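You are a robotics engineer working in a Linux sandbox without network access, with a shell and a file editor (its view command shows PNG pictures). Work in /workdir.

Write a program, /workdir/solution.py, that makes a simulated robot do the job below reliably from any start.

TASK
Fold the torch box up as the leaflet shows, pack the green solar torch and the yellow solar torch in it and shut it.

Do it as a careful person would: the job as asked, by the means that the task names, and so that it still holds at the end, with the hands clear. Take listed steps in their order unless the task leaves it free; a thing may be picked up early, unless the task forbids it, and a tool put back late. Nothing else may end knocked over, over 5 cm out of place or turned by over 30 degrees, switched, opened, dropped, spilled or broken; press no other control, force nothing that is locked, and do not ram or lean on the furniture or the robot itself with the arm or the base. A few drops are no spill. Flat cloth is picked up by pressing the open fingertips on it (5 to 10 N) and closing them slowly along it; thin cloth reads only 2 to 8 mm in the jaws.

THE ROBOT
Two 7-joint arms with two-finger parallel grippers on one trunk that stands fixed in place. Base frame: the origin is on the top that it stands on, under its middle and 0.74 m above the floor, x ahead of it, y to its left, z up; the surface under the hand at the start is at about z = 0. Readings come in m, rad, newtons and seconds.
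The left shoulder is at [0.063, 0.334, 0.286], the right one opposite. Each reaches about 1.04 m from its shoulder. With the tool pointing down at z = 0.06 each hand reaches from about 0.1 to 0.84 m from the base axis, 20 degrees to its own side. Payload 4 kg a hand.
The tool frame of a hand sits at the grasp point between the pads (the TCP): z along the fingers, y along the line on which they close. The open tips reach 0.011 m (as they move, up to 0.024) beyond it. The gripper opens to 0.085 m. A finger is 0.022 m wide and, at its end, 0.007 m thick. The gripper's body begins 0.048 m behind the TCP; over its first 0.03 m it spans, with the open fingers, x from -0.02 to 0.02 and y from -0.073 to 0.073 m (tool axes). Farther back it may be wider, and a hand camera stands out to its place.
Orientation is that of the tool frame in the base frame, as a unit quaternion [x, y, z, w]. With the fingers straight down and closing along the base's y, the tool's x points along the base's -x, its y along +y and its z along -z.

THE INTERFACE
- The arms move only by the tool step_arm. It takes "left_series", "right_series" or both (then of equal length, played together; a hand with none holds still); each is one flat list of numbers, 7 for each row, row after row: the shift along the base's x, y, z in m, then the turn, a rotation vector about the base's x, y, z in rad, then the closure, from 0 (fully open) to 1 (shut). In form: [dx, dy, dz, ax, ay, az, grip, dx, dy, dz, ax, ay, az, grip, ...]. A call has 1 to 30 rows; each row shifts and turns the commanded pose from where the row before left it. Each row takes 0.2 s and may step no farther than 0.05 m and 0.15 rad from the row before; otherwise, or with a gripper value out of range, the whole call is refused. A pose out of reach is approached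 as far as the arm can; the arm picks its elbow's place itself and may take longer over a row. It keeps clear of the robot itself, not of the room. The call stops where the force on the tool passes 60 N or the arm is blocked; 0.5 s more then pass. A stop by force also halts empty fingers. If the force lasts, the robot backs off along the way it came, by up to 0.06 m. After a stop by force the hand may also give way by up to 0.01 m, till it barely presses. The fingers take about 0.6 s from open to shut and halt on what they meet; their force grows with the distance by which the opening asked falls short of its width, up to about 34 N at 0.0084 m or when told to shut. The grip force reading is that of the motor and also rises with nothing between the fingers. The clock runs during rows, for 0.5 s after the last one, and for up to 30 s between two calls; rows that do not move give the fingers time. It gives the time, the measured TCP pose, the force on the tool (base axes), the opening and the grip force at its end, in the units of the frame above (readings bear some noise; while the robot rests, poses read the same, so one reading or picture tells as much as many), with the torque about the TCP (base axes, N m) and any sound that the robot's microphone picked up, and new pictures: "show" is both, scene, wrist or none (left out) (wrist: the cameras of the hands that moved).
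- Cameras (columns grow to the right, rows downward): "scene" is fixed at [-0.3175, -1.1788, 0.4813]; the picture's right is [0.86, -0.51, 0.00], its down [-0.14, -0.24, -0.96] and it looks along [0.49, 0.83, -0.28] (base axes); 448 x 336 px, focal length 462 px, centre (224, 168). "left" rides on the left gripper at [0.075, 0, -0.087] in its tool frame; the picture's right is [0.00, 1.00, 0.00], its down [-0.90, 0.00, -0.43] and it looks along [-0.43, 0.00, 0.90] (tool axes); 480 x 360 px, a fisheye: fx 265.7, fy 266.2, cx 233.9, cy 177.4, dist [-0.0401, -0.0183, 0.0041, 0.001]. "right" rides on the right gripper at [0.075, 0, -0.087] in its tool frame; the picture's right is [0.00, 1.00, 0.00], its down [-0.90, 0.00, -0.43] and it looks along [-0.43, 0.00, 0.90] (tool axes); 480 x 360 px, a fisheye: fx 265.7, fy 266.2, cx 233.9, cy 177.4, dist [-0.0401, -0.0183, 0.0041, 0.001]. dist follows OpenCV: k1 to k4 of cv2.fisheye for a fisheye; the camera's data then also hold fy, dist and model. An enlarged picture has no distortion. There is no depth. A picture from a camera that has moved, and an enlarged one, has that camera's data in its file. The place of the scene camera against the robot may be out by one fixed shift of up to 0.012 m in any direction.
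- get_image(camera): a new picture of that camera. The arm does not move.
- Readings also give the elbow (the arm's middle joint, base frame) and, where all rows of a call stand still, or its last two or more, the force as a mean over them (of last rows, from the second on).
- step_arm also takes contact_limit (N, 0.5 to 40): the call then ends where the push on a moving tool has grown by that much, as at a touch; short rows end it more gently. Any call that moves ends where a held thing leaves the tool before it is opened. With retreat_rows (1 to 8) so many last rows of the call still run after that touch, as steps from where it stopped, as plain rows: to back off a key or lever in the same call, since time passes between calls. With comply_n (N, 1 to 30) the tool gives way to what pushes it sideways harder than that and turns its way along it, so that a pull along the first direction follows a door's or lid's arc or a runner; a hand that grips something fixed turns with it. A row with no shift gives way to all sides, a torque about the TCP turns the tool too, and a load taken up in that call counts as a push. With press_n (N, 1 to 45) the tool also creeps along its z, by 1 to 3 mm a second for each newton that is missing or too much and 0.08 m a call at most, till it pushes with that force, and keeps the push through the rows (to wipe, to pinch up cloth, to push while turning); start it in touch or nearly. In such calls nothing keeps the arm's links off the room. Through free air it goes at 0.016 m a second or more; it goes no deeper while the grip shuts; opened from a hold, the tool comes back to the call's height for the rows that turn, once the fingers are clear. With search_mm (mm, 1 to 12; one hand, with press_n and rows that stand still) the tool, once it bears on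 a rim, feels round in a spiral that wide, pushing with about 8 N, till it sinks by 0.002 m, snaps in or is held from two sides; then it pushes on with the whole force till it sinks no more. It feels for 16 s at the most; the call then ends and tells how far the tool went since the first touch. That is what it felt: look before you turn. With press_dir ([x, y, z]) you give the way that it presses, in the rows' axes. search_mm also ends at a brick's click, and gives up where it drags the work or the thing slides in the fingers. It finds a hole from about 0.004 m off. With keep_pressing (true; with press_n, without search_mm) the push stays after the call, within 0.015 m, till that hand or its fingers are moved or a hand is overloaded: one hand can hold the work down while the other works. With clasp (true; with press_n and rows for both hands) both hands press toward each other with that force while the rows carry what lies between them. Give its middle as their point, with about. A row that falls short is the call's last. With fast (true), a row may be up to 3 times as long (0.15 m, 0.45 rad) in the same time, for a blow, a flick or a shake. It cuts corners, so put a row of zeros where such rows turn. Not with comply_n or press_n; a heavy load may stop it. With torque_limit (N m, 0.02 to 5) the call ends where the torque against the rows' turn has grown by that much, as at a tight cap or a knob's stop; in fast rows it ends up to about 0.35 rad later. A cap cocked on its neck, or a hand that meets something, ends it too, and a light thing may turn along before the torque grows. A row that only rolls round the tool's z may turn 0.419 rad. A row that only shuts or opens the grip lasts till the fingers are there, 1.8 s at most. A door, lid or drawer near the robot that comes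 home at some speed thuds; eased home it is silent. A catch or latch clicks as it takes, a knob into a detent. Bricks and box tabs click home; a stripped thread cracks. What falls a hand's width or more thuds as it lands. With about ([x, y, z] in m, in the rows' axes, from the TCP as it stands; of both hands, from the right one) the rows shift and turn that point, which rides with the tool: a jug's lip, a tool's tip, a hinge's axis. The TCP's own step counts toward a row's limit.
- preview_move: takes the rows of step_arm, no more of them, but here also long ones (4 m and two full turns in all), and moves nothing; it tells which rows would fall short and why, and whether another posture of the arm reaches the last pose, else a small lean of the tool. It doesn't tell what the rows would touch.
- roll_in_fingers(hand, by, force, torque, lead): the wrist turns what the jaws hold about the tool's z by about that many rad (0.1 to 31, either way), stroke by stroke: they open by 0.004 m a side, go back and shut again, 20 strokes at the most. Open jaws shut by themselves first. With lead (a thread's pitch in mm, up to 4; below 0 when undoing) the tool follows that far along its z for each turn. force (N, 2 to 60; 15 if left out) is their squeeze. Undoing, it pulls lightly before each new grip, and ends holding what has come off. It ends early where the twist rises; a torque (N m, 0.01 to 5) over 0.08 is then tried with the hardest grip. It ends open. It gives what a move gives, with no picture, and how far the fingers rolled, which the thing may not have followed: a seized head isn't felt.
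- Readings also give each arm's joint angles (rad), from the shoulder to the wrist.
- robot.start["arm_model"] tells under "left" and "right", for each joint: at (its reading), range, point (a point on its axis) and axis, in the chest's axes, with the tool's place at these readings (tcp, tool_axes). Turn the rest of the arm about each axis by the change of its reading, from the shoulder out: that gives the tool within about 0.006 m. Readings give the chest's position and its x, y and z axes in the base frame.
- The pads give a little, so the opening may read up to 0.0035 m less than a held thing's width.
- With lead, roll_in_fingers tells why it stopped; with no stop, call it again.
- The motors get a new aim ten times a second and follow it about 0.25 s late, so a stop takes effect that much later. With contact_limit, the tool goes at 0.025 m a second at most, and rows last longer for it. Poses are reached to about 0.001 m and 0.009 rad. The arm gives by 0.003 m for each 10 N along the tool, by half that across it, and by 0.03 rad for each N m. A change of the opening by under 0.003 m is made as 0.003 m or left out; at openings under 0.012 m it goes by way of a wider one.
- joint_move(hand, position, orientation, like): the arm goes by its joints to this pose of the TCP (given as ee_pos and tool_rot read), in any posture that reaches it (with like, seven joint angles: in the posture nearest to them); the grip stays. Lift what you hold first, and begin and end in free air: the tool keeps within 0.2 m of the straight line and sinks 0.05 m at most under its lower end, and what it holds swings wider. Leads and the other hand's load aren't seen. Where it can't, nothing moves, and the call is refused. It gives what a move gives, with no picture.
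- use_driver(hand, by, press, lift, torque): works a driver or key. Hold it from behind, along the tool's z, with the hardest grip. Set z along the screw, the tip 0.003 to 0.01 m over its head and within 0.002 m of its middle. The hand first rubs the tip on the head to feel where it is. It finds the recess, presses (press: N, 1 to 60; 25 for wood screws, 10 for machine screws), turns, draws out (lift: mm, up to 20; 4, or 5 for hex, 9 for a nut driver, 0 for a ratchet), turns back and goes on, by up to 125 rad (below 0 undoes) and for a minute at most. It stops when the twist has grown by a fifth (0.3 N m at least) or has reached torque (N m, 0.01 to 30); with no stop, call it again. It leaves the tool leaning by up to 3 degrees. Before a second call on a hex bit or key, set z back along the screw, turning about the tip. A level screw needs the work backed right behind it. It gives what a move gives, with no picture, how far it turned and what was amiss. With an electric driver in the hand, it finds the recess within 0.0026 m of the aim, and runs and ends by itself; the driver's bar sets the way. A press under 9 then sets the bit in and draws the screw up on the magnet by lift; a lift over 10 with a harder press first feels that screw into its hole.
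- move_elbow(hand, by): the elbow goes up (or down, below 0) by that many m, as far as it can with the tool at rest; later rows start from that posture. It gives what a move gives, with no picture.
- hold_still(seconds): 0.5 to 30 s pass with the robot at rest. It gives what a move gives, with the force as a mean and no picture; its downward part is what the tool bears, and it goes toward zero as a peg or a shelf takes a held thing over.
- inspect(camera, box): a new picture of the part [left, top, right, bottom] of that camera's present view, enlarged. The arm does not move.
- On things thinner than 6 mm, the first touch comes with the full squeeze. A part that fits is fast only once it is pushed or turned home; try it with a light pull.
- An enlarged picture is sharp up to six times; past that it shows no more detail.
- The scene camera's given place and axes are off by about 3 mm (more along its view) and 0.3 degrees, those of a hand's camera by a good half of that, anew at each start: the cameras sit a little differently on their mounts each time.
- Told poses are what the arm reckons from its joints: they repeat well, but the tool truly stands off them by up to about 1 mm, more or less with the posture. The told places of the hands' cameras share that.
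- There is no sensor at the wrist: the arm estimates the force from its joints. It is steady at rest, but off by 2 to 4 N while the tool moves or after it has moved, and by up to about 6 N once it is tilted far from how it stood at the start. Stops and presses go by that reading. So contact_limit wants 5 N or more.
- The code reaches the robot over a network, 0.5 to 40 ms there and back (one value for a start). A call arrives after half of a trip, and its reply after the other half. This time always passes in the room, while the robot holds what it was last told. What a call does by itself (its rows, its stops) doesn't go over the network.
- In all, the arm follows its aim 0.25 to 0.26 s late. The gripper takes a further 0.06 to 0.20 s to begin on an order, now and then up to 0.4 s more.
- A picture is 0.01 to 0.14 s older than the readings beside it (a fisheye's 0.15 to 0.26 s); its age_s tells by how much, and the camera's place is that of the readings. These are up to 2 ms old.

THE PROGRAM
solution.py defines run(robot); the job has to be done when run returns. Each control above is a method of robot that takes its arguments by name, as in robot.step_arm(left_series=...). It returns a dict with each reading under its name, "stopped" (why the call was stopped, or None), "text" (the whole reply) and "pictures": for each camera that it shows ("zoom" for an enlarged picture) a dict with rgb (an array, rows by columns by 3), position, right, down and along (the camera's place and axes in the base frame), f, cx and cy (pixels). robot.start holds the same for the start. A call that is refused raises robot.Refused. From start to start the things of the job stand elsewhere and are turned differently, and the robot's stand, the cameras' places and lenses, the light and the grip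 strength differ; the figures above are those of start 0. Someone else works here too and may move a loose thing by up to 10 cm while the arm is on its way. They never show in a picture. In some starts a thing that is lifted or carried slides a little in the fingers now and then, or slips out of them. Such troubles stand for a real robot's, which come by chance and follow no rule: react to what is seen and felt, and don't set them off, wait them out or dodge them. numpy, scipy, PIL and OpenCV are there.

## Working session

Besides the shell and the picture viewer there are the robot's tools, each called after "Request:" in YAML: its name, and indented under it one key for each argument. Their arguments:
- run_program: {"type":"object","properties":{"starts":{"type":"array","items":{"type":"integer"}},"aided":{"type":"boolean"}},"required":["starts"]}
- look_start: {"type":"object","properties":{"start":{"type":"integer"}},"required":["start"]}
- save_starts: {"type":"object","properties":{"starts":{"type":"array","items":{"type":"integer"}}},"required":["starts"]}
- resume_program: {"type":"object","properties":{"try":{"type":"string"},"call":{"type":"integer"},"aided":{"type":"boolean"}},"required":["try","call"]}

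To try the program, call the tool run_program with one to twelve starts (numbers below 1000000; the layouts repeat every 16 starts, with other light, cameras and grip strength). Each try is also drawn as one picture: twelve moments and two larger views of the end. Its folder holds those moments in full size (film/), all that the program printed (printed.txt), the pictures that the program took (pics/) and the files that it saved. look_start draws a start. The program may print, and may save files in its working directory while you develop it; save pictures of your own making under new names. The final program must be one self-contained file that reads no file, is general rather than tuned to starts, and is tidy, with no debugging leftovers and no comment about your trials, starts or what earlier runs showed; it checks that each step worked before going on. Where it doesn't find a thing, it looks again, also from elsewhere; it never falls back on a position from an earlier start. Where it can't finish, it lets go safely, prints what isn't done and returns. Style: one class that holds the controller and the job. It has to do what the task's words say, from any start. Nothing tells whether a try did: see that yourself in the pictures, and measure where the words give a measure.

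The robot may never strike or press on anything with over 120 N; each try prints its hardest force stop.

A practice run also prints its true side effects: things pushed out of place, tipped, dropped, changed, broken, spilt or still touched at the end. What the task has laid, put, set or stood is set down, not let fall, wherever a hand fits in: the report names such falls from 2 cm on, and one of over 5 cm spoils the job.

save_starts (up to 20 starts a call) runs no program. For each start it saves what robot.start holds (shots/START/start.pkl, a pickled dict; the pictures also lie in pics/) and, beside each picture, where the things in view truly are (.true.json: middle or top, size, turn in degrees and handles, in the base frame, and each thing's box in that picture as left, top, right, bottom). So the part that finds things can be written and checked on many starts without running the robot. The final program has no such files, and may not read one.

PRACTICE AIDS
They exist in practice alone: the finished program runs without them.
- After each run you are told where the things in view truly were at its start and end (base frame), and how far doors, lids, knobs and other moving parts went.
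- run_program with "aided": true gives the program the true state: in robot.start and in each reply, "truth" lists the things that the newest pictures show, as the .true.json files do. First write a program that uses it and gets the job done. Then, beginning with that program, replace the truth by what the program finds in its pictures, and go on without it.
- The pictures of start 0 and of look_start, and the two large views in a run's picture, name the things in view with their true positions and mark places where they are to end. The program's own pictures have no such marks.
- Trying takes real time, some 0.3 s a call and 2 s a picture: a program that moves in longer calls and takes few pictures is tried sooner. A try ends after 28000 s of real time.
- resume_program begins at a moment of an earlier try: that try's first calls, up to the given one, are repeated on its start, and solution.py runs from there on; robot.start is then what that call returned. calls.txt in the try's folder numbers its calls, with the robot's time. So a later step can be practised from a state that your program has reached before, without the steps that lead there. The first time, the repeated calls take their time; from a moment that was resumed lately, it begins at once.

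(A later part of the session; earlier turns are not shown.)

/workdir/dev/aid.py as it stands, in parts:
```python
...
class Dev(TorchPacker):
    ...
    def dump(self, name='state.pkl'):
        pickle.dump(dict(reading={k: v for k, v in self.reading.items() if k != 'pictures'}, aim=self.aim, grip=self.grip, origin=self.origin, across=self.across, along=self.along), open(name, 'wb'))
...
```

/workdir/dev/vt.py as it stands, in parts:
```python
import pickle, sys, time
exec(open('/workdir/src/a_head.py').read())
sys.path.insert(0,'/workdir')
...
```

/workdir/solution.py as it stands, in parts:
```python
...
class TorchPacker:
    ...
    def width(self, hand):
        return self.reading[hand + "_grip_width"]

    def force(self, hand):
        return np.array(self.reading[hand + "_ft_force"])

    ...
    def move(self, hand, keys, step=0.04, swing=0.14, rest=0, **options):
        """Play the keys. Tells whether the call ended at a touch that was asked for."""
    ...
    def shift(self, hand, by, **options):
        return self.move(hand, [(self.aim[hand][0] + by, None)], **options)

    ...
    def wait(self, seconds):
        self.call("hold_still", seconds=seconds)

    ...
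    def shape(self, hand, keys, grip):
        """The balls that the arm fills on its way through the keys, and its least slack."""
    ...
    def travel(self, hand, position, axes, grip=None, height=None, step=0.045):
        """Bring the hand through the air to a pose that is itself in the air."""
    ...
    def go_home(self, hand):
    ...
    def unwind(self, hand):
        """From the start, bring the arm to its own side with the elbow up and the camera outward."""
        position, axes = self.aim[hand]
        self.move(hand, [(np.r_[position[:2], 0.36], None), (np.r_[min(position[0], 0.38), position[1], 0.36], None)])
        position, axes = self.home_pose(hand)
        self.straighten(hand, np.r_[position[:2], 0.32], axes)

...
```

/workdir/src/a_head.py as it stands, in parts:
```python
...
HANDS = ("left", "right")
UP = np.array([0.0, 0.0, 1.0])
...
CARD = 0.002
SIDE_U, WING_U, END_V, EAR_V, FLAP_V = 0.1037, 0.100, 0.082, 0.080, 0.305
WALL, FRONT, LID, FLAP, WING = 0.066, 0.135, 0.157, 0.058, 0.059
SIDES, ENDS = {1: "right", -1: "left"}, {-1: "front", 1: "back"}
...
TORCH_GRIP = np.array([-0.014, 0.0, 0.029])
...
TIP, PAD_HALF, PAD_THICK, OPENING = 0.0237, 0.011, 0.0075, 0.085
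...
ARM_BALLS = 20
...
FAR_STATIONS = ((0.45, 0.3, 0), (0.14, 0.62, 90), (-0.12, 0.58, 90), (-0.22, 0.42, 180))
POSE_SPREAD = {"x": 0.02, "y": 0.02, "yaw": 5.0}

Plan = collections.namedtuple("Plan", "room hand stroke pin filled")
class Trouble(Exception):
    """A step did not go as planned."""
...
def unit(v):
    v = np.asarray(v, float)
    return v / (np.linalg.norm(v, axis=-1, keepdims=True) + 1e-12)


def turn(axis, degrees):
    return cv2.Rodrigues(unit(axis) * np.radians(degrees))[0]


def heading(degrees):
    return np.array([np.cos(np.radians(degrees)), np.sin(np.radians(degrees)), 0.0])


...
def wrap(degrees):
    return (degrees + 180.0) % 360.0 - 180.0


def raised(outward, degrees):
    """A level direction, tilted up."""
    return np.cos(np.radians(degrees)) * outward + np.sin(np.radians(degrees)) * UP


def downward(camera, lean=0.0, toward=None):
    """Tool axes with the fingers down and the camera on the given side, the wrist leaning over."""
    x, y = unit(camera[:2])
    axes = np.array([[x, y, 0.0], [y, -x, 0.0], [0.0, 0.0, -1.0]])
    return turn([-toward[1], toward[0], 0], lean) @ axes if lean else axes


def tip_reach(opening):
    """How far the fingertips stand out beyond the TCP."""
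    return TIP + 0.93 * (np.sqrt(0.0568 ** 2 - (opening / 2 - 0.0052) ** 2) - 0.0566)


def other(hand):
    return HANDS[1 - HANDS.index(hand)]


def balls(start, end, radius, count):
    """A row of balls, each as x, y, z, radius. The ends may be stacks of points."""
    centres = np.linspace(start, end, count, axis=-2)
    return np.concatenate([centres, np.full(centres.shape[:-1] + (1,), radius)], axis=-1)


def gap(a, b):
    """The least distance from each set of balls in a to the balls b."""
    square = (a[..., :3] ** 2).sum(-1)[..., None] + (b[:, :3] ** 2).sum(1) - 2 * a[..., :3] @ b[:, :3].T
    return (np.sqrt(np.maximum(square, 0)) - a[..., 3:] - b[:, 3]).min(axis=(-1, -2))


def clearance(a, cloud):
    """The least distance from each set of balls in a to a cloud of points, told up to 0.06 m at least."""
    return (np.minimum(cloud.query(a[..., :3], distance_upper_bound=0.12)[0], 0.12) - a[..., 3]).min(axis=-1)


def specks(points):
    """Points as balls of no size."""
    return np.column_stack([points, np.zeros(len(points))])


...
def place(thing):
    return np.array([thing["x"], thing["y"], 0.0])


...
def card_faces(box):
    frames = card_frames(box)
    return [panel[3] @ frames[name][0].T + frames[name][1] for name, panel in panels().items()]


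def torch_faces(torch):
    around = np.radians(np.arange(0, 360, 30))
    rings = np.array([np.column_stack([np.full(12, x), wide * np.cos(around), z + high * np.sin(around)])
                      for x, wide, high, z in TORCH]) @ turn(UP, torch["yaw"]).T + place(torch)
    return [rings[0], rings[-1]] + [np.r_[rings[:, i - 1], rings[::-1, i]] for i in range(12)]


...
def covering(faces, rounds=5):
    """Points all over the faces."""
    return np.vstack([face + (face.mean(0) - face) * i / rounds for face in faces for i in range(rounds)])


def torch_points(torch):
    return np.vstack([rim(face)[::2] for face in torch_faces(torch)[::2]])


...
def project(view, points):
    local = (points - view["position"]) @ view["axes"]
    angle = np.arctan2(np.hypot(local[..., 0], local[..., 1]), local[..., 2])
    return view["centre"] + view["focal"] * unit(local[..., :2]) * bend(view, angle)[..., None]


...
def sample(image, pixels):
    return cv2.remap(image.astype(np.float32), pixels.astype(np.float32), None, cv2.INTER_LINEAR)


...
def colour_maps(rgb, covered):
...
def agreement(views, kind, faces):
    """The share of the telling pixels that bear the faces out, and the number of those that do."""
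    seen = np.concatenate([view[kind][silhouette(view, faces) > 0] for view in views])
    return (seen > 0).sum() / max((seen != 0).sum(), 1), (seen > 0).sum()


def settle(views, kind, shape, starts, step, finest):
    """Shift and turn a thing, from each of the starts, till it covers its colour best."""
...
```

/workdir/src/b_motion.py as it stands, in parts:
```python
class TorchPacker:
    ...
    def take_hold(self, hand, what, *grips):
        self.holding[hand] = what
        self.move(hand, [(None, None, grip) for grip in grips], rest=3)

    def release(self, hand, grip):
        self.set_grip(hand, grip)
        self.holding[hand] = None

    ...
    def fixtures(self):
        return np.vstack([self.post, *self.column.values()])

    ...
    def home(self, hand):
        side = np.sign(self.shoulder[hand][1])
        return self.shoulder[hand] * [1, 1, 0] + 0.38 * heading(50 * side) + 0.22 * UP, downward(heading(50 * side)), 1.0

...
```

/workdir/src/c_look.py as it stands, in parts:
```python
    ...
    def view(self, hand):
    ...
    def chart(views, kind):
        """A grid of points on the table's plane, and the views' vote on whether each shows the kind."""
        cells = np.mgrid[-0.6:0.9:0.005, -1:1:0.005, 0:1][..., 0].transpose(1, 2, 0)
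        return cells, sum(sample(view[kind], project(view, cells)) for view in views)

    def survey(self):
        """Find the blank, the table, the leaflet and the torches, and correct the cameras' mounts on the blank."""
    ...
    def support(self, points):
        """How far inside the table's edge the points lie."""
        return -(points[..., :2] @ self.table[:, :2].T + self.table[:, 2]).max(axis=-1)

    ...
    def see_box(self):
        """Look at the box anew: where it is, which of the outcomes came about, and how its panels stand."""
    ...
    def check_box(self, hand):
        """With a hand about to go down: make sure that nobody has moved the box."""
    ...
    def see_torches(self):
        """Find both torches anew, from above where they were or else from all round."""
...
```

```bash
cd /workdir; cat > src/d_plan.py <<'E'
    # ------------------------------------------------------------------ planning a step

    @property
    def across(self):
        return heading(self.box["yaw"])

    @property
    def along(self):
        return heading(self.box["yaw"] + 90)

    @property
    def far(self):
        """The sign of u on the side that is away from the robot."""
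        return 1 if self.across[0] > 0 else -1

    def at(self, u, v, z=0.0):
        return place(self.box) + u * self.across + v * self.along + z * UP

    def angle(self, panel):
        return self.box.get(panel, 0.0)

    def side_point(self, side, v, z):
        """The point at a height z over the middle of the upper part of a standing side."""
        return self.at(side * (SIDE_U + 0.054 * np.cos(np.radians(self.angle(f"{SIDES[side]} side")))), v, z)

    def packed(self, torch):
        """Whether all of the torch lies between the box's walls."""
        local = (torch_points(torch) - place(self.box)) @ turn(UP, self.box["yaw"])
        return self.angle("inner wall") == 90 and (abs(local[:, :2]) < [SIDE_U + 0.004, END_V + 0.004]).all()

    def things(self):
        """Points on the box and on the torches that are not in a hand."""
        lying = [torch_points(torch) for torch in self.torches if not torch.get("held")]
        return np.vstack([np.zeros((0, 3)), *lying, *([covering(card_faces(self.box))] if self.box else [])])

    @contextlib.contextmanager
    def supposing(self, changes):
        box, self.box = self.box, {**self.box, **changes}
        try:
            yield
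        finally:
            self.box = box

    def box_room(self, card):
        """What the box has to spare, filling these points: to the robot, the leaflet and the table's edge."""
        weight = np.array([np.vstack(card_faces(self.box)).mean(0), place(self.box)])
        return min(gap(specks(np.vstack([card[card[:, 2] > 0.005], 9 * UP])), self.fixtures()) - 0.002,
                   clearance(specks(card), self.leaflet) - 0.008, self.support(weight).min() - 0.04)

    def pins(self, hand, spots, card):
        """The ways for a hand to hold the card down at one of the spots (cost, u, v), the best first."""
        leans = [(0, UP)] + [(25, heading(self.box["yaw"] + way)) for way in range(0, 360, 45)]
        tools = [(0.0001 * lean[0], downward(heading(self.box["yaw"] + camera), *lean))
                 for camera in range(0, 360, 90) for lean in leans]
        spots = [(cost, self.at(u, v, CARD)) for cost, u, v in spots if self.support(self.at(u, v)) > 0.02]
        if not spots:
            return []
        costs, keys = zip(*((cost + extra, (point + abs(axes[2, :2]) @ [PAD_HALF, PAD_THICK] * UP - TIP * axes[:, 2], axes, 1.0))
                            for cost, point in spots for extra, axes in tools))
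        filled, slack = self.shape(hand, keys, chained=False)
        slack = np.minimum(slack, self.shape(hand, [(p + HOVER * UP, axes, 1.0) for p, axes, _ in keys], chained=False)[1])
        slack[slack > 0] = np.minimum(slack[slack > 0], clearance(filled[slack > 0], card) + 0.01)
        order = np.argsort(costs - np.minimum(slack, AMPLE))
        return [(slack[i], costs[i], keys[i], filled[i]) for i in order if slack[i] > 0]

    def share(self, strokes, spots=(), card=None):
        """The plan with the most room: a hand, one of the strokes (cost, keys, details), and a pin for the other hand.

        With no spots the other hand stays at home. card holds the points that the card will fill."""
        best, best_score = None, -1.0
        chance = np.random.default_rng(self.attempt)
        for hand in HANDS:
            partners = None
            for cost, keys, details in strokes:
                cost += chance.uniform(0, 0.003 * self.attempt)
                if AMPLE - cost <= best_score:
                    continue
                spread = [keys[i] for i in np.unique(np.linspace(0, len(keys) - 1, 14).round().astype(int))]
                filled, slack = self.shape(hand, [(keys[0][0] + HOVER * UP, *keys[0][1:])] + spread)
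                filled, slack = filled.reshape(-1, 4), min(slack.min(), AMPLE)
                if slack <= 0 or slack - cost <= best_score:
                    continue
                if partners is None and spots:
                    partners = self.pins(other(hand), spots, cKDTree(card[card[:, 2] > 0.012]))
                elif partners is None:
                    partners = [(AMPLE, 0.0, None, self.shape(other(hand), [self.home(other(hand))])[0][0])]
                for pin_slack, pin_cost, pin, pin_filled in partners:
                    if min(pin_slack, AMPLE) - pin_cost - cost <= best_score:
                        break
                    room = min(slack, pin_slack, gap(pin_filled, filled))
                    if room > 0 and room - pin_cost - cost > best_score:
                        best, best_score = Plan(room, hand, details, pin, np.vstack([filled, pin_filled])), room - pin_cost - cost
        return best

    def station(self, favourite):
        """The pose square to the robot at a given x, and shifted by a given amount the way that the lid points."""
        way = np.sign(self.along[1])
        return {"x": favourite[0], "y": way * favourite[1], "yaw": 90 - 90 * way}

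    def places(self, favourite):
        """Poses for the box, those near the favourite one first."""
        middle = self.station(favourite)
        changes = itertools.product(np.arange(-0.12, 0.07, 0.015), np.arange(-0.18, 0.19, 0.03), (0, -12, 12, -24, 24))
        for dx, dy, spin in sorted(changes, key=lambda c: np.hypot(c[0], 0.6 * c[1]) + 0.002 * abs(c[2])):
            yield {"x": middle["x"] + dx, "y": middle["y"] + dy, "yaw": middle["yaw"] + spin}

    def plan_drag(self, pose):
        """A way to slide the box to the pose by one of its standing sides, or None."""
        start = np.array([self.box["x"], self.box["y"], self.box["yaw"]])
        end = np.array([pose["x"], pose["y"], start[2] + wrap(pose["yaw"] - start[2])])
        for share in (0.5, (1, 0, 1), (0, 1, 0), (1, 0, 0)):
            corner = start + (end - start) * share
            path = [dict(zip(("x", "y", "yaw"), p)) for p in np.r_[np.linspace(start, corner, 6), np.linspace(corner, end, 6)[1:]]]
            cards, rooms, grasps = [], [], collections.defaultdict(list)
            for step in path:
                with self.supposing(step):
                    cards.append(covering(card_faces(self.box), 3))
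                    rooms.append(self.box_room(cards[-1]))
                    for side, v, facing in itertools.product(self.handles(), (0, -0.045, 0.045), (1, -1)):
                        grasps[side, v, facing].append((self.side_point(side, v, WALL - 0.024 + TIP), downward(facing * self.along), 0.55))
            if min(rooms) > min(rooms[0], 0) - 0.002:
                plan = self.share([(0.05 * abs(v), keys, (keys, pose)) for (_, v, _), keys in grasps.items()])
                if plan and plan.room > 0.004:
                    return plan._replace(filled=np.vstack([plan.filled, specks(np.vstack(cards))]))
        return None

    def handles(self):
        return [side for side, name in SIDES.items() if self.angle(f"{name} side") > 75]

    def prepare(self, strokes, spots, states, favourite):
        """Plan a step in which the card goes through the states; first move the box and the torches if need be."""
        def plan_at(pose):
            with self.supposing(pose):
                card = local @ turn(UP, self.box["yaw"]).T + place(self.box)
                plan = self.share(strokes(), spots, card) if self.box_room(card) > 0 else None
                return plan and plan._replace(filled=np.vstack([plan.filled, specks(card)]))

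        wanted = 0.012
        for _ in range(6):
            local = np.vstack([covering(card_faces({**self.box, **state, "x": 0, "y": 0, "yaw": 0})) for state in [{}, *states]])
            local = local[np.unique((local / 0.006).round(), axis=0, return_index=True)[1]]
            plan, haul = plan_at({}), None
            if self.handles() and not (plan and plan.room > wanted):
                for option, pose in itertools.islice(((o, p) for p in self.places(favourite) if (o := plan_at(p))), 25):
                    if option.room > (plan.room if plan else 0) + 0.003 and (way := self.plan_drag(pose)):
                        plan, haul = option, way
                        if plan.room > 0.016:
                            break
            if plan is None:
                raise Trouble("there is no place where the hands can do this")
            filled = np.vstack([plan.filled, haul.filled]) if haul else plan.filled
            filled = filled[filled[:, 2] - filled[:, 3] < 0.08]
            blocking = [torch for torch in self.torches
                        if not self.packed(torch) and clearance(filled, cKDTree(torch_points(torch))) < 0.012]
            if blocking:
                self.park(blocking[0], filled)
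            elif haul:
                self.drag(haul)
                wanted = 0.003
            else:
                return plan
        raise Trouble("the box does not stay where it is put")

E
cat > src/e_steps.py <<'E'
    # ------------------------------------------------------------------ handling the card

    def approach(self, hand, key, grip):
        """Bring a hand to hover over a key while the other one is at home."""
        self.go_home(other(hand))
        self.travel(hand, key[0] + HOVER * UP, key[1], grip)
        self.check_box(hand)

    def pin(self, plan, press=0.006):
        """Hold the card down on the table with the shut fingertips of the hand that does not fold."""
        hand = other(plan.hand)
        self.approach(hand, plan.pin, 1.0)
        self.shift(hand, (0.008 - HOVER) * UP, step=0.02)
        self.shift(hand, -(0.008 + press) * UP, step=0.004)
        if self.force(hand)[2] < 7:
            raise Trouble("the card is not pinned")

    def unpin(self, plan):
        self.shift(other(plan.hand), 0.025 * UP, step=0.012)

    def pinch(self, hand, key):
        self.approach(hand, key, 0.55)
        self.move(hand, [key[:2]], step=0.015)
        self.take_hold(hand, "card", 0.75, 0.9, 1.0)

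    def drag(self, plan):
        """Take a side between the fingers and slide the box to a new place."""
        hand, (keys, pose) = plan.hand, plan.stroke
        self.pinch(hand, keys[0])
        self.outcomes = [pose]
        self.move(hand, [(p + 0.001 * UP, axes) for p, axes, _ in keys] + [keys[-1][:2]], step=0.015, swing=0.05)
        self.box, self.outcomes = {**self.box, **pose}, [{}]
        self.release(hand, 0.65)
        self.shift(hand, 0.05 * UP, step=0.02)
        self.see_box()

    @staticmethod
    def leading(point, inward, camera):
        """The key that puts the leading edge of the shut fingertips at the point."""
        axes = downward(camera)
        return point - axes @ [np.sign(camera @ inward) * PAD_HALF, 0, TIP], axes, 1.0

    def prying_stroke(self, hinge, outward, length, camera, angle=38):
        """Push on the edge of a flat panel, carry it a little way up by friction and let it go.

        None if the finger would catch the table's edge instead."""
        def key(degrees, radius):
            return self.leading(hinge + radius * raised(outward, degrees) - depth * UP, -outward, camera)

        margin = self.support(hinge + length * outward)
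        if -0.012 < margin < 0.018:
            return None
        depth = 0.0015 if margin > 0 else 0.003
        return ([key(0, length + 0.008)], [key(a, length - 0.003) for a in np.linspace(0, angle, 9)],
                [key(angle, length + 0.012), key(0.37 * angle, length + 0.012)])

    def pry_up(self, hand, approach, lift, release):
        """Play a prying stroke, fitted to where the finger feels the edge. Returns the edge's offset."""
        inward = unit(lift[0][0] - approach[-1][0])
        self.travel(hand, approach[0][0] + 0.01 * UP, *approach[0][1:])
        self.move(hand, approach, step=0.006)
        for extra in (-0.002, 0.0, 0.002, 0.004, 0.006):
            self.move(hand, [(lift[0][0] + extra * inward, None)], step=0.003)
            lag = (self.aim[hand][0] - self.pose(hand)[0]) @ inward
            if lag > 0.0021:
                break
        else:
            raise Trouble("the finger does not feel the edge of the card")
        offset = (extra + 0.003 - lag) * inward
        self.move(hand, shifted(lift, offset + 0.0004 * self.attempt * inward), step=0.008)
        self.wait(3)
        self.move(hand, shifted(release, offset), step=0.015)
        return offset

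    def get_under(self, plan, pry, keys, lifted):
        """Pin the card and bring the finger to the first key, prying the panel up unless it is lifted already."""
        if not lifted:
            return shifted(keys, self.pry_up(plan.hand, *pry))
        self.travel(plan.hand, keys[0][0] + 0.01 * UP, *keys[0][1:])
        return keys

    def folding_stroke(self, hinge, outward, length, angle, camera):
        """Come under the lifted edge, walk the panel upright, then fold it over by its back."""
        points = [hinge + (length + 0.01) * outward + 0.003 * UP]
        for a in [*np.arange(16, 90, 7.0), *np.arange(90, angle, 10.0), angle]:
            back = hinge + CARD / 2 * raised(outward, a - 90)
            points.append(back + length * raised(outward, a) - 0.001 * outward - (0.015 + back[2]) * UP if a < 90
                          else back + (length - 0.016) * raised(outward, a) + CARD / 2 * UP)
        return [self.leading(point, -outward, camera) for point in points]

    def fold_over(self, panel, hinges, way, length, angle, spots, favourite, outcome):
        """Crease a panel that lies on the table so far that it springs back to where it is wanted.

        hinges are (cost, u, v) on its crease; way is the direction in u and v in which it lies."""
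        def strokes():
            outward, found = way[0] * self.across + way[1] * self.along, []
            for (cost, u, v), facing in itertools.product(hinges, (1, -1)):
                pry = self.prying_stroke(self.at(u, v), outward, length, facing * outward)
                fold = self.folding_stroke(self.at(u, v), outward, length, angle, facing * outward)
                found += [(cost, sum(pry, []) + fold, (pry, fold, outward))] if pry else []
            return found

        plan = self.prepare(strokes, spots, [{panel: a} for a in np.linspace(0, angle, 13)], favourite)
        hand, (pry, fold, outward) = plan.hand, plan.stroke
        self.pin(plan)
        self.outcomes = [outcome] + [{panel: a} for a in (1, 20, 35, 50, 65, 78, 104)]
        fold = self.get_under(plan, pry, fold, self.angle(panel) > 18)
        self.move(hand, fold, step=0.01)
        self.wait(7)
        back = fold[:-int(angle / 20) - 2:-1]
        self.move(hand, back + [(back[-1][0] + 0.015 * outward, None)], step=0.015)
        self.shift(hand, 0.04 * UP)
        self.unpin(plan)
        self.see_box()

    # ------------------------------------------------------------------ the leaflet's steps

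    def raise_side(self, side):
        name = SIDES[side]
        hinges = [(0.02 * abs(v), side * SIDE_U, v) for v in (0, -0.035, 0.035, -0.068, 0.068)]
        spots = [(0.02 * abs(v) + 0.02 * abs(u), -side * u, v) for u in (0.0, 0.025, 0.05, -0.015) for v in (0, -0.06, 0.06)]
        self.fold_over(f"{name} side", hinges, (side, 0), WALL, 163 if self.angle(f"{name} side") > 70 else 160, spots,
                       TRAY_STATION, {f"{name} side": 92, f"{name} front ear": -30, f"{name} back ear": -30})

    def fold_ear(self, side, end):
        """Take an ear between the fingers and turn it about its crease into the box."""
        def strokes():
            hinge = self.side_point(side, end * EAR_V, 0.046 + TIP)
            ways = [np.cos(a) * end * self.along - np.sin(a) * side * self.across
                    for a in np.radians(np.linspace(self.angle(ear), 153, 21))]
            options = [[(hinge + 0.042 * way, downward(facing * way), 0.55 if way is ways[0] else 1.0) for way in ways]
                       for facing in (1, -1)]
            return [(0.0, keys, keys) for keys in options]

        ear = f"{SIDES[side]} {ENDS[end]} ear"
        _, hand, keys, _, _ = self.prepare(strokes, (), [{ear: a} for a in range(0, 150, 30)], TRAY_STATION)
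        self.pinch(hand, keys[0])
        self.outcomes = [{ear: a} for a in (87, -30, -10, 10)]
        self.move(hand, keys[1:])
        self.wait(7)
        self.move(hand, keys[:12:-1])
        self.release(hand, 0.75)
        self.shift(hand, 0.04 * UP, step=0.02)
        self.see_box()

    def front_point(self, u, root, roll, reach):
        """A point on the outer face of the inner wall, for given angles of the front wall and of the roll."""
        def way(degrees):
            return raised(-self.along, degrees)

        return (self.at(u, -END_V, CARD / 2) + WALL * way(root) + 0.005 * way(root + roll / 2)
                + reach * way(root + roll) + CARD / 2 * way(root + roll - 90))

    def front_stroke(self, u, first, second, sway):
        """Lift the far edge of the inner wall, push the front wall upright, then roll the wall over."""
        def swayed(axes, part=1.0):
            return turn(np.cross(UP, self.far * self.across), sway * part) @ axes

        def nose(point, lean=0.0, under=0.0):
            axes = swayed(downward(first * self.along, lean, -self.along), (lean / 30) ** 2)
            return point - axes @ [first * PAD_HALF, 0, TIP - under], axes, 1.0

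        def fork(point, lean, opening, offset):
            axes = swayed(downward(second * self.across, lean, -self.along))
            ahead = np.sign(axes[:, 1] @ self.along) * axes[:, 1]
            return point - offset * ahead - tip_reach(opening) * axes[:, 2], axes, 1 - opening / OPENING

        pry = self.prying_stroke(self.at(u, -END_V), -self.along, FRONT, first * self.along)
        lift = [nose(self.at(u, -END_V - FRONT - 0.01, 0.01))]
        lift += [nose(self.front_point(u, root, roll, 0.063), lean, under) for root, roll, lean, under in
                 ((12, 2, 5, 0.018), (17, 6, 18, 0.02), (22, 10, 30, 0.023), (28, 14, 30, 0.026), (35, 16, 30, 0.028))]
        lift += [nose(self.front_point(u, root, 18, 0.037), 30) for root in (45, 55, 65, 75, 85, 90)]
        roll = [fork(self.front_point(u, 90, roll, 0.037), 30, opening, opening / 2 + PAD_THICK)
                for roll, opening in ((30, 0), (35, 0.02), (45, 0.045), (58, 0.045), (70, 0.045))]
        roll += [fork(self.at(u, -END_V - CARD / 2, z), lean, opening, -opening / 2) for z, lean, opening in
                 ((0.054, 30, 0.045), (0.052, 15, 0.045), (0.046, 0, 0.045), (0.032, 0, 0.04),
                  (0.024, 0, 0.03), (0.02, 0, 0.02), (0.02, 0, 0.012))]
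        return pry, lift, roll

    def roll_front_wall(self):
        def strokes():
            found = []
            for u, first, second, sway in itertools.product((0, 0.02, -0.02), (1, -1), (1, -1), (0, 12)):
                pry, lift, roll = self.front_stroke(u, first, second, sway)
                found += [(0.05 * abs(u) + 0.0004 * sway, sum(pry, []) + lift + roll, (pry, lift, roll))] if pry else []
            return found

        def state(root, roll):
            return {"front wall": root, "wall top": roll / 2, "inner wall": roll / 2}

        spots = [(0.02 * v, u, v) for u in (0, -0.03, 0.03) for v in (0.02, 0.04, 0.055)]
        states = [state(a, 0) for a in range(15, 90, 15)] + [state(90, a) for a in range(30, 181, 15)]
        plan = self.prepare(strokes, spots, states, TRAY_STATION)
        hand, (pry, lift, roll) = plan.hand, plan.stroke
        self.pin(plan, press=0.007)
        self.outcomes = [state(90, 180)] + [state(*pair) for pair in itertools.product((1, 15, 30, 45, 60), (0, 30, 60, 90, 120))]
        keys = self.get_under(plan, pry, lift + roll, self.angle("front wall") > 12)
        self.move(hand, keys[:len(lift)], step=0.008, swing=0.07)
        self.wait(3)
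        self.move(hand, keys[len(lift):], step=0.012, swing=0.1)
        self.clicks = 0
        self.take_hold(hand, "card", 1.0)
        for _ in range(4):
            if self.clicks < 2:
                with contextlib.suppress(Trouble):
                    self.shift(hand, -0.003 * UP, step=0.002, rest=1)
        self.release(hand, 0.7)
        self.shift(hand, 0.075 * UP, step=0.02)
        self.unpin(plan)
        self.see_box()

    def fold_flap(self):
        hinges = [(0.02 * abs(u), u, FLAP_V) for u in (0, -0.035, 0.035, -0.07, 0.07)]
        spots = [(0.0, u, v) for u in (0, -0.04, 0.04, -0.08, 0.08) for v in (0.17, 0.19)]
        self.fold_over("flap", hinges, (0, 1), FLAP, 100, spots, LID_STATION, {"flap": 57})

    def fold_wing(self, side):
        wing = f"{SIDES[side]} wing"
        hinges = [(0.0, side * WING_U, v) for v in (0.228, 0.245, 0.262)]
        spots = [(0.0, -side * u, v) for u in (0, 0.03, 0.06) for v in (0.17, 0.21, 0.25)]
        self.fold_over(wing, hinges, (side, 0), WING, 160 if self.angle(wing) > 70 else 157, spots, LID_STATION, {wing: 92})

    def lid_point(self, u, angles, reach):
        """A point on the outer face of the last panel, for angles of the back wall, the lid and the flap."""
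        lengths = (WALL, LID)[:len(angles) - 1] + (reach,)
        return (self.at(u, END_V, CARD / 2) + CARD / 2 * raised(self.along, sum(angles) - 90)
                + sum(length * raised(self.along, a) for length, a in zip(lengths, np.cumsum(angles))))

    def lid_stroke(self, u, facing, sway):
        """Come under the end of the lid, stand the back wall up with it, tuck the flap in and press the lid home."""
        def key(angles, reach, lean=0.0, under=0.0, edge=1.0):
            axes = (turn(np.cross(UP, self.far * self.across), sway * max(lean, 0) / 30)
                    @ downward(facing * self.along, lean, self.along))
            return self.lid_point(u, angles, reach) - axes @ [-facing * edge * PAD_HALF, 0, TIP - under], axes, 1.0

        pry = self.prying_stroke(self.at(u, END_V), self.along, WALL + LID + 0.001, facing * self.along, 27)
        pry = pry and ([key((1, 0), LID + 0.045)] + pry[0], pry[1], [key((back, 0), LID + 0.045) for back in (16, 3)])
        scoop = [key((0, 5.5), LID + 0.01, 0, 0.014)]
        scoop += [key(angles, LID - 0.001, lean, under) for angles, lean, under in
                  (((0, 5.5), 0, 0.014), ((2, 9), 0, 0.014), ((5, 12), 8, 0.014), ((8, 14), 20, 0.016), ((13, 14), 30, 0.019))]
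        upright = [key((back, 14), LID, 30, 0.022) for back in (19, 26, 33, 40, 46)]
        upright += [key(angles, reach, lean) for angles, reach, lean in
                    (((54, 14), 0.135, 30), ((62, 14), 0.13, 30), ((66, 15), 0.1, 30), ((70, 16), 0.07, 30),
                     ((80, 18), 0.07, 27), ((90, 20), 0.07, 18), ((90, 32), 0.07, 8))]
        tuck = [key((90, lid), reach) for lid, reach in ((42, 0.075), (52, 0.09), (60, 0.11), (62, 0.13), (62, LID))]
        tuck += [key((90, 62), LID, edge=-1.0)]
        tuck += [key((89, 62, 66), depth, edge=-1.0) for depth in (0.012, 0.024, 0.036)]
        tuck += [key(angles, 0.036, lean, edge=-1.0) for angles, lean in
                 (((88, 63, 76), 0), ((87, 64, 86), -5), ((86, 65, 96), -10), ((86, 66, 105), -15),
                  ((86, 71, 104), -15), ((86, 76, 102), -15), ((86, 76, 85), -15))]
        tuck += [key((86, 70), LID + 0.02, -10, edge=-1.0), key((86, 66), LID, edge=0.0)]
        tuck += [key((87, lid), LID - 0.018) for lid in (68, 76, 82, 88, 93.5)]
        return pry, scoop + upright, [key((11, 12), LID + 0.035, 30, 0.022)] + upright + tuck

    def lid_strokes(self):
        for u, facing, sway in itertools.product((0, 0.04, -0.04, 0.07), (1, -1), (0, 15)):
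            yield 0.05 * abs(u) + 0.0003 * sway, *self.lid_stroke(self.far * u, facing, sway)

    def raise_back_wall(self):
        def strokes():
            return [(cost, pry[0] + lift, (pry, lift)) for cost, pry, lift, _ in self.lid_strokes() if pry]

        spots = [(0.0, u, v) for u in (0, -0.04, 0.04) for v in (-0.01, -0.03, -0.05)]
        states = [{"back wall": a, "lid": 14} for a in range(0, 91, 15)] + [{"back wall": 90, "lid": a} for a in (24, 33)]
        plan = self.prepare(strokes, spots, states, LID_STATION)
        hand, (pry, lift) = plan.hand, plan.stroke
        self.pin(plan)
        self.outcomes = [{"back wall": back, "lid": lid} for back, lid in ((35, 7), (1, 1), (10, 3), (22, 5), (50, 10))]
        lift = self.get_under(plan, pry, lift, self.angle("back wall") > 10)
        self.move(hand, lift, step=0.015, swing=0.1)
        self.wait(7)
        self.move(hand, lift[:5:-1], step=0.025)
        self.shift(hand, 0.05 * self.along)
        self.unpin(plan)
        self.see_box()

    def shut_lid(self):
        def strokes():
            return [(cost, keys, keys) for cost, _, _, keys in self.lid_strokes()]

        states = [{"back wall": a, "lid": 14} for a in (50, 70)] + [{"back wall": 90, "lid": a} for a in (20, 45, 70)]
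        _, hand, keys, _, _ = self.prepare(strokes, (), states, LID_STATION)
        self.approach(hand, keys[0], 1.0)
        self.outcomes = [{"back wall": back, "lid": lid, "flap": flap} for back, lid, flap in
                         ((88, 92, 88), (88, 80, 75), (85, 65, 60), (70, 60, 60), (55, 55, 60), (55, 40, 60), (40, 15, 57))]
        self.move(hand, keys, step=0.012, swing=0.1)
        self.wait(7)
        self.shift(hand, 0.03 * UP, step=0.005)
        self.wait(5)
        self.see_box()

    # ------------------------------------------------------------------ the torches

    @staticmethod
    def grasp(torch, facing, lean):
        spin = turn(UP, torch["yaw"])
        return place(torch) + spin @ TORCH_GRIP, downward(facing * spin[:, 0], lean, spin[:, 0])

    def plan_carry(self, torch, places, leans):
        """The best way to take a torch by its body to one of the places (cost, torch)."""
        around = self.things()
        around = cKDTree(around[(around[:, 2] > 0.012) & (cKDTree(torch_points(torch)).query(around)[0] > 1e-6)])
        strokes = []
        for facing, lean in itertools.product((1, -1), leans):
            start = *self.grasp(torch, facing, lean), 0.3
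            if clearance(self.shape(HANDS[0], [start])[0][0, ARM_BALLS:], around) > -0.008:
                strokes += [(cost + 0.0003 * abs(lean), [start, (*self.grasp(goal, facing, lean), 0.4)], (facing, lean, goal))
                            for cost, goal in places]
        return self.share(sorted(strokes, key=lambda stroke: stroke[0]), chained=False)

    def carry(self, torch, plan, floor):
        hand, (facing, lean, goal) = plan.hand, plan.stroke
        position, axes = self.grasp(torch, facing, lean)
        self.go_home(other(hand))
        self.travel(hand, position + HOVER * UP, axes, 0.15)
        views = [self.view(hand)]
        seen = settle(views, "torch", torch_faces, [torch], 0.008, 0.0005)
        share, pixels = agreement(views, "torch", torch_faces(seen))
        if share < 0.85 or pixels < 1500 or np.linalg.norm(place(seen) - place(torch)) > 0.025:
            raise Trouble("the torch is not where it was")
        torch.update(seen)
        position, axes = self.grasp(torch, facing, lean)
        if self.move(hand, [(position + 0.05 * UP, axes, 0.25), (position, None)], contact_limit=10):
            raise Trouble("the fingers do not get round the torch")
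        load = (torch_points(torch)[::3] - position) @ axes
        self.take_hold(hand, (position, axes, load), 0.35, 0.5, 1.0)
        if not 0.028 < self.width(hand) < 0.05:
            raise Trouble("the torch is not between the fingers")
        torch["held"] = True
        self.shift(hand, 0.02 * UP, step=0.01)
        position, axes = self.grasp(goal, facing, lean)
        self.set_down(hand, position + floor * UP, axes, load)
        torch.update(goal, held=False)

    def set_down(self, hand, position, axes, load):
        self.travel(hand, position + 0.09 * UP, axes, load=load)
        if self.width(hand) < 0.025:
            raise Trouble("the torch has slipped out")
        self.move(hand, [(position, None)], contact_limit=8)
        if self.pose(hand)[0][2] > position[2] + 0.02:
            raise Trouble("the torch does not go down")
        self.release(hand, 0.38)
        self.shift(hand, HOVER * UP, step=0.02)

    def park(self, torch, keep_clear=np.zeros((0, 4))):
        """Lay a torch aside, clear of the given balls and, if it can be, of where the box is yet to go."""
        stations = [self.box] + [{**self.box, **self.station(s)} for s in (TRAY_STATION, LID_STATION)[self.angle("inner wall") == 90:]]
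        cards = [covering(card_faces(box), 3) for box in stations]
        corridor = cKDTree(np.vstack([a + part * (b - a) for a, b in zip(cards, cards[1:]) for part in np.linspace(0, 1, 5)]))
        grid = np.array(list(itertools.product(np.arange(-0.2, 0.6, 0.02), np.arange(-0.8, 0.81, 0.02), range(0, 180, 45))))
        half = 0.06 * np.array([heading(yaw) for yaw in grid[:, 2]])
        middles = grid * [1, 1, 0] + 0.025 * UP
        bodies = balls(middles - half, middles + half, 0.03, 4)
        second = [torch_points(t) for t in self.torches if t is not torch]
        free = ((self.support(bodies).min(1) > 0.045) & (self.bare.query(bodies[..., :2])[0].max(1) < 0.005)
                & (gap(bodies, self.fixtures()) > 0.02) & (clearance(bodies, self.leaflet) > 0.04)
                & (clearance(bodies, cKDTree(np.vstack(second))) > 0.04)
                & (clearance(bodies, cKDTree(np.vstack([cards[0], keep_clear[keep_clear[:, 3] == 0, :3]]))) > 0.025)
                & (gap(bodies, np.vstack([keep_clear[keep_clear[:, 3] > 0], self.post])) > 0.02))
        reach = np.min([np.linalg.norm(middles - shoulder * [1, 1, 0], axis=1) for shoulder in self.shoulder.values()], axis=0)
        costs = (0.3 * np.maximum(0.06 - clearance(bodies, corridor), 0) + 0.2 * np.maximum(0.08 - self.support(bodies).min(1), 0)
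                 + 0.5 * np.maximum(0.28 - reach, 0) + 0.015 * np.linalg.norm(middles - place(torch), axis=1))
        places = [(costs[i], {"x": grid[i, 0], "y": grid[i, 1], "yaw": grid[i, 2] + flip})
                  for i in np.flatnonzero(free)[np.argsort(costs[free])][:240:2] for flip in (0, 180)]
        plan = self.plan_carry(torch, places, (0, 15, -15, 30, -30))
        if plan is None:
            raise Trouble("there is no place to lay a torch aside")
        self.carry(torch, plan, 0.0)
        self.see_box()

    def pack(self):
        """Lay the next torch in the box, across it; the second one goes head to tail with the first."""
        torch = next(torch for torch in self.torches if not self.packed(torch))
        first = [t for t in self.torches if self.packed(t)]
        v = 0.044 if first and (place(first[0]) - place(self.box)) @ self.along < 0.012 else -0.019
        turns = [180 * (heading(first[0]["yaw"]) @ self.across > 0)] if first else [0, 180]
        places = [(0.0, {"x": self.at(0, v)[0], "y": self.at(0, v)[1], "yaw": self.box["yaw"] + spin}) for spin in turns]
        plan = self.plan_carry(torch, places, (0, 15, -15))
        if plan is None:
            self.park(torch)
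            return self.pack()
        self.carry(torch, plan, CARD)
        views = self.see_box()
        torch.update(settle(views, "torch", torch_faces, [torch], 0.004, 0.001))
        if agreement(views, "torch", torch_faces(torch))[0] < 0.75:
            raise Trouble("the torch does not lie in the box")

    # ------------------------------------------------------------------ the job

    def let_go(self):
        """Put back what is carried, open the fingers that hold something and take both hands away."""
        for hand in HANDS:
            self.aim[hand] = self.pose(hand)
            with contextlib.suppress(Trouble):
                if isinstance(self.holding[hand], tuple) and self.width(hand) > 0.025:
                    self.set_down(hand, *self.holding[hand])
            with contextlib.suppress(Trouble):
                if self.holding[hand]:
                    self.release(hand, max(1 - (self.width(hand) + 0.016) / OPENING, 0))
                if self.pose(hand)[0][2] < 0.15:
                    self.shift(hand, 0.04 * UP, step=0.01)
        for torch in self.torches:
            torch["held"] = False
        for hand in HANDS:
            self.go_home(hand)

    def insist(self, what, finished, step):
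        """Do a step till it is seen to be finished; after trouble, let go and look at everything anew."""
        self.wary, troubled = True, False
        for self.attempt in range(6):
            try:
                if troubled:
                    self.let_go()
                    self.see_box()
                    self.see_torches()
                    troubled = False
                if not finished():
                    step()
                if finished():
                    return
            except Trouble as trouble:
                print(f"While trying to {what}: {trouble}.")
                troubled = True
        raise Trouble(f"the robot could not {what}")

    def steps(self):
        """The job in its order: what a step is for, how to tell that it is finished, and the step."""
        def stands(panel, least):
            return lambda: self.angle(panel) >= least

        sides = self.far, -self.far
        for side in sides:
            yield f"raise the {SIDES[side]} side", stands(f"{SIDES[side]} side", 87), functools.partial(self.raise_side, side)
        for end, side in itertools.product((1, -1), sides):
            ear = f"{SIDES[side]} {ENDS[end]} ear"
            yield f"fold the {ear} in", stands(ear, 45), functools.partial(self.fold_ear, side, end)
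        yield "roll the front wall into its slots", stands("inner wall", 90), self.roll_front_wall
        yield "crease the flap", stands("flap", 48), self.fold_flap
        for side in sides:
            yield f"crease the {SIDES[side]} wing", stands(f"{SIDES[side]} wing", 86), functools.partial(self.fold_wing, side)
        yield "raise the back wall", lambda: self.angle("back wall") + self.angle("lid") > 30, self.raise_back_wall
        yield "pack the first torch", lambda: any(map(self.packed, self.torches)), self.pack
        yield "pack the second torch", lambda: all(map(self.packed, self.torches)), self.pack
        yield "shut the lid", lambda: self.angle("back wall") + self.angle("lid") > 172, self.shut_lid

    def work(self):
        try:
            self.unwind()
            self.survey()
            for step in self.steps():
                self.insist(*step)
            print("The box is folded, packed and shut.")
        except Trouble as trouble:
            print(f"Not done: {trouble}, and the steps after that are left.")
        with contextlib.suppress(Trouble):
            self.let_go()


def run(robot):
    TorchPacker(robot).work()
E
python3 - <<'E'
s=open('/workdir/src/a_head.py').read()
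s=s.replace('''POSE_SPREAD =''','''# Where the box is best worked on: x, and how far from the robot's middle the way that its lid points.
TRAY_STATION, LID_STATION = (0.26, 0.065), (0.245, -0.115)
HOVER, AMPLE = 0.07, 0.03
POSE_SPREAD =''')
s=s.replace('''def other(hand):''','''def shifted(keys, by):
    return [(position + by, axes, grip) for position, axes, grip in keys]


def other(hand):''')
open('/workdir/src/a_head.py','w').write(s)
s=open('/workdir/src/d_plan.py').read()
s=s.replace('def share(self, strokes, spots=(), card=None):','def share(self, strokes, spots=(), card=None, chained=True):').replace('*keys[0][1:])] + spread)','*keys[0][1:])] + spread, chained)')
open('/workdir/src/d_plan.py','w').write(s)
E
cat > mk.sh <<'E'
#!/bin/bash
cd /workdir; cat src/*.py > main2.py; cat main2.py "$@" > solution.py
python3 -m py_compile solution.py
E
./mk.sh; wc -l main2.py; grep -rn "Refused" runs/*/printed.txt | head -3; python3 - <<'E'
import pickle
s=pickle.load(open('/workdir/shots/12/start.pkl','rb')); print(s.keys()); print({k:v for k,v in s['pictures']['left'].items() if k!='rgb'})
E
ls shots/12/pics; python3 -c "
import json;d=json.load(open('/workdir/shots/12/pics/000_scene.true.json'));print(type(d));print([ (t['name'],t.get('centre')) for t in (d if isinstance(d,list) else d['things'])][:40])"
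```

```text
1365 main2.py
runs/013_start2/printed.txt:20:    raise Refused(got["refused"])
runs/013_start2/printed.txt:21:Refused: 340 is not a number from 0 to 336
dict_keys(['stopped', 'text', 'time', 'left_ee_pos', 'left_tool_rot', 'left_ft_force', 'left_ft_torque', 'left_grip_width', 'left_grasp_force', 'left_joint angles', 'left_elbow', 'right_ee_pos', 'right_tool_rot', 'right_ft_force', 'right_ft_torque', 'right_grip_width', 'right_grasp_force', 'right_joint angles', 'right_elbow', 'chest position', 'chest axes', 'pictures', 'arm_model'])
{'position': array([ 0.299 , -0.0415,  0.3642]), 'right': array([ 0.0012,  1.    , -0.0022]), 'down': array([ 9.023e-01, -1.000e-04,  4.311e-01]), 'along': array([ 0.4311, -0.0025, -0.9023]), 'f': 265.7, 'cx': 233.9, 'cy': 177.4, 'fy': 266.2, 'dist': array([-0.0401, -0.0183,  0.0041,  0.001 ]), 'model': 'fisheye', 'age_s': 0.241}
000_left.json
000_left.png
000_left.true.json
000_right.json
000_right.png
000_right.true.json
000_scene.json
000_scene.png
000_scene.true.json
<class 'dict'>
[('torch box', [0.244, -0.089, 0.001]), ('green solar torch', [0.254, -0.553, 0.024]), ('torch box inside', None), ('yellow solar torch', [0.245, 0.199, 0.024]), ('torch box left front ear', [0.403, -0.016, 0.001]), ('torch box left side', [0.377, -0.122, 0.001]), ('torch box front wall', [0.272, 0.023, 0.001]), ('torch box wall top', [0.28, 0.057, 0.001]), ('solar lid', [0.167, -0.95, 0.005]), ('torch box inner wall', [0.288, 0.091, 0.001]), ('torch box left back ear', [0.351, -0.228, 0.001]), ('torch box back wall', [0.217, -0.201, 0.001]), ('mirror cone', [0.037, -0.95, 0.009]), ('torch box right front ear', [0.138, 0.049, 0.001]), ('torch box right side', [0.112, -0.057, 0.001]), ('torch box left lid wing', [0.312, -0.344, 0.001])]
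```

```bash
cd /workdir; cat > dev/worlds.py <<'E'
import pickle, json, glob, sys, numpy as np, cv2
sys.path.insert(0,'/workdir')
from topdown import project as proj
from main2 import *
W={}
ims=[]
for n in range(16):
    s=pickle.load(open(f'shots/{n}/start.pkl','rb')); T={}
    for f in glob.glob(f'shots/{n}/pics/*.true.json'):
        for t in json.load(open(f))['things']: T[t['name']]=t
    c=s['pictures']['scene']; cells=np.mgrid[-0.9:0.9:0.005,-1:1:0.005,0:1][...,0].transpose(1,2,0)
    u,v=proj(c,cells); m=colour_maps(c['rgb'],np.zeros(c['rgb'].shape[:2],bool))
    tab=sample(m['table'],np.stack([u,v],-1))>0.5
    b=T['torch box']; box=dict(x=b['centre'][0],y=b['centre'][1],yaw=b['yaw'])
    g=lambda k:dict(x=T[k]['centre'][0],y=T[k]['centre'][1],yaw=T[k]['yaw']+90) if k in T else None
    l=T.get('box leaflet'); 
    if l: p=np.array(l['centre'])-0.0965*heading(l['yaw']+90); l=dict(x=p[0],y=p[1],yaw=l['yaw'])
    sel=tab&(abs(cells[...,1]-box['y'])<0.45); xs=cells[sel][:,0]
    W[n]=dict(box=box,torches=[g('green solar torch'),g('yellow solar torch')],leaflet=l,x=(np.percentile(xs,0.3),np.percentile(xs,99.8)),cam=c['position'][:2])
    r=lambda d:d and tuple(round(float(v),2) for v in d.values())
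    print(n,r(box),[r(t) for t in W[n]['torches']],'L',r(l),np.round(W[n]['x'],2))
pickle.dump(W,open('dev/worlds.pkl','wb'))
E
python3 dev/worlds.py
cat > dev/st.py <<'E'
import pickle, sys, time
sys.path.insert(0,'/workdir')
from main2 import *
np.set_printoptions(precision=3, suppress=True, linewidth=200)
class Rep(TorchPacker):
    def __init__(s,n):
        class R: start=pickle.load(open(f'/workdir/shots/{n%16}/start.pkl','rb'))
        super().__init__(R); s.d=pickle.load(open(f'/workdir/runs/043_start{n}/views.pkl','rb'))
    def move(s,*a,**k): pass
    def call(s,*a,**k): return dict(pictures={s.cur['hand']:s.cur['pic']})
    def overview(s,st):
        out=[]
        for s.cur in s.d['views']:
            s.reading,s.grip=s.cur['reading'],s.cur['grip']; out.append(s.view(s.cur['hand']))
        return out
for n in (0,8,14,23):
    j=Rep(n); t=time.time()
    try: j.survey()
    except Trouble as e: print(e)
    p=j.bare.data; print(n,'%.1f s'%(time.time()-t),{k:round(float(v),3) for k,v in j.box.items()},[np.array(list(t.values())) for t in j.torches],'bare',p.min(0),p.max(0),'edge',j.support(np.array([[0.3,y] for y in (-0.3,0,0.3)]))+0.3)
    L=j.leaflet.data; l=j.d['truth'].get('box leaflet')
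    if len(L): q=np.array(l['centre'])-0.0965*heading(l['yaw']+90); print('   leaflet',L[0],L[43],'true',q-0.21*heading(l['yaw']),q+0.21*heading(l['yaw']))
E
python3 dev/st.py
```

```text
0 (0.17, -0.16, 10.0) [(0.27, 0.23, -23.0), (0.26, -0.46, 18.0)] L (0.4, -0.09, -85.0) [-0.05  0.65]
1 (0.19, -0.12, -166.0) [(0.12, -0.63, 212.0), (0.21, 0.14, 158.0)] L None [-0.33  0.38]
2 (0.22, -0.16, -179.0) [(0.16, -0.54, 165.0), (0.18, 0.19, 163.0)] L None [-0.36  0.36]
3 (0.17, -0.13, 5.0) [(0.23, 0.31, 10.0), (0.24, -0.36, 15.0)] L (0.4, -0.15, -97.0) [-0.06  0.64]
4 (0.11, 0.15, 173.0) [(0.24, -0.26, 187.0), (0.21, 0.52, 154.0)] L None [-0.36  0.35]
5 (0.21, -0.14, 168.0) [(0.12, -0.58, 209.0), (0.18, 0.19, 209.0)] L None [-0.35  0.35]
6 (0.19, -0.04, 166.0) [(0.21, -0.57, 165.0), (0.07, 0.2, 189.0)] L None [-0.35  0.36]
7 (0.1, -0.15, -177.0) [(0.19, -0.62, 152.0), (0.03, 0.17, 185.0)] L None [-0.4   0.31]
8 (0.0, 0.17, 172.0) [(0.05, -0.22, 190.0), (0.04, 0.49, 140.0)] L None [-0.52  0.19]
9 (0.27, -0.11, 180.0) [(0.15, -0.59, 208.0), (0.23, 0.12, 198.0)] L None [-0.3   0.41]
10 (0.2, -0.17, 164.0) [(0.17, -0.56, 156.0), (0.2, 0.17, 154.0)] L None [-0.3  0.4]
11 (0.21, -0.15, 159.0) [(0.23, -0.55, 190.0), (0.18, 0.19, 202.0)] L None [-0.3   0.41]
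12 (0.24, -0.09, 166.0) [(0.25, -0.55, 210.0), (0.24, 0.2, 176.0)] L None [-0.31  0.4 ]
13 (0.26, -0.19, 161.0) [(0.2, -0.54, 190.0), (0.17, 0.2, 169.0)] L None [-0.29  0.41]
14 (0.1, -0.16, 0.0) [(0.23, 0.36, 14.0), (0.27, -0.43, -33.0)] L (0.38, -0.02, -98.0) [-0.07  0.64]
15 (0.22, -0.09, -167.0) [(0.15, -0.55, 208.0), (0.28, 0.18, 155.0)] L None [-0.29  0.41]
0 21.9 s {'x': 0.174, 'y': -0.158, 'yaw': 370.581} [array([  0.264,   0.235, -24.   ]), array([ 0.262, -0.457, 18.   ])] bare [-0.055 -0.745] [0.635 0.995] edge [0.634 0.633 0.631]
   leaflet [0.379 0.122 0.   ] [ 0.416 -0.297  0.   ] true [0.378 0.122 0.133] [ 0.414 -0.297  0.133]
8 11.7 s {'x': -0.001, 'y': 0.175, 'yaw': 171.981} [array([  0.042,  -0.22 , 189.   ]), array([  0.041,   0.489, 141.   ])] bare [-0.485 -0.505] [0.215 0.7  ] edge [0.211 0.212 0.213]Traceback (most recent call last):
  File "/workdir/dev/st.py", line 22, in <module>
    if len(L): q=np.array(l['centre'])-0.0965*heading(l['yaw']+90); print('   leaflet',L[0],L[43],'true',q-0.21*heading(l['yaw']),q+0.21*heading(l['yaw']))
                          ~^^^^^^^^^^
TypeError: 'NoneType' object is not subscriptable
```

```bash
cd /workdir; cat > dev/st2.py <<'E'
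exec(open('/workdir/dev/st.py').read().split('for n in (0,8')[0])
ims=[]
for n in (0,8,14,23):
    j=Rep(n); views=j.overview(0)
    cells,votes=j.chart(views,'table'); known=sum(sample(abs(v['table']),project(v,cells)) for v in views); cv=j.chart(views,'card')[1]
    im=np.zeros(votes.shape+(3,),np.uint8); r=votes/np.maximum(known,0.5)
    im[...,1]=np.clip(r,0,1)*255; im[...,2]=np.clip(-r,0,1)*160; im[...,0]=(cv>0.5)*255
    ims.append(cv2.resize(im[::-1,::-1],None,fx=2,fy=2,interpolation=cv2.INTER_NEAREST))
cv2.imwrite('/workdir/a.png',np.vstack([np.hstack(ims[:2]),np.hstack(ims[2:])]))
E
python3 dev/st2.py
```

```text
(no output)
```

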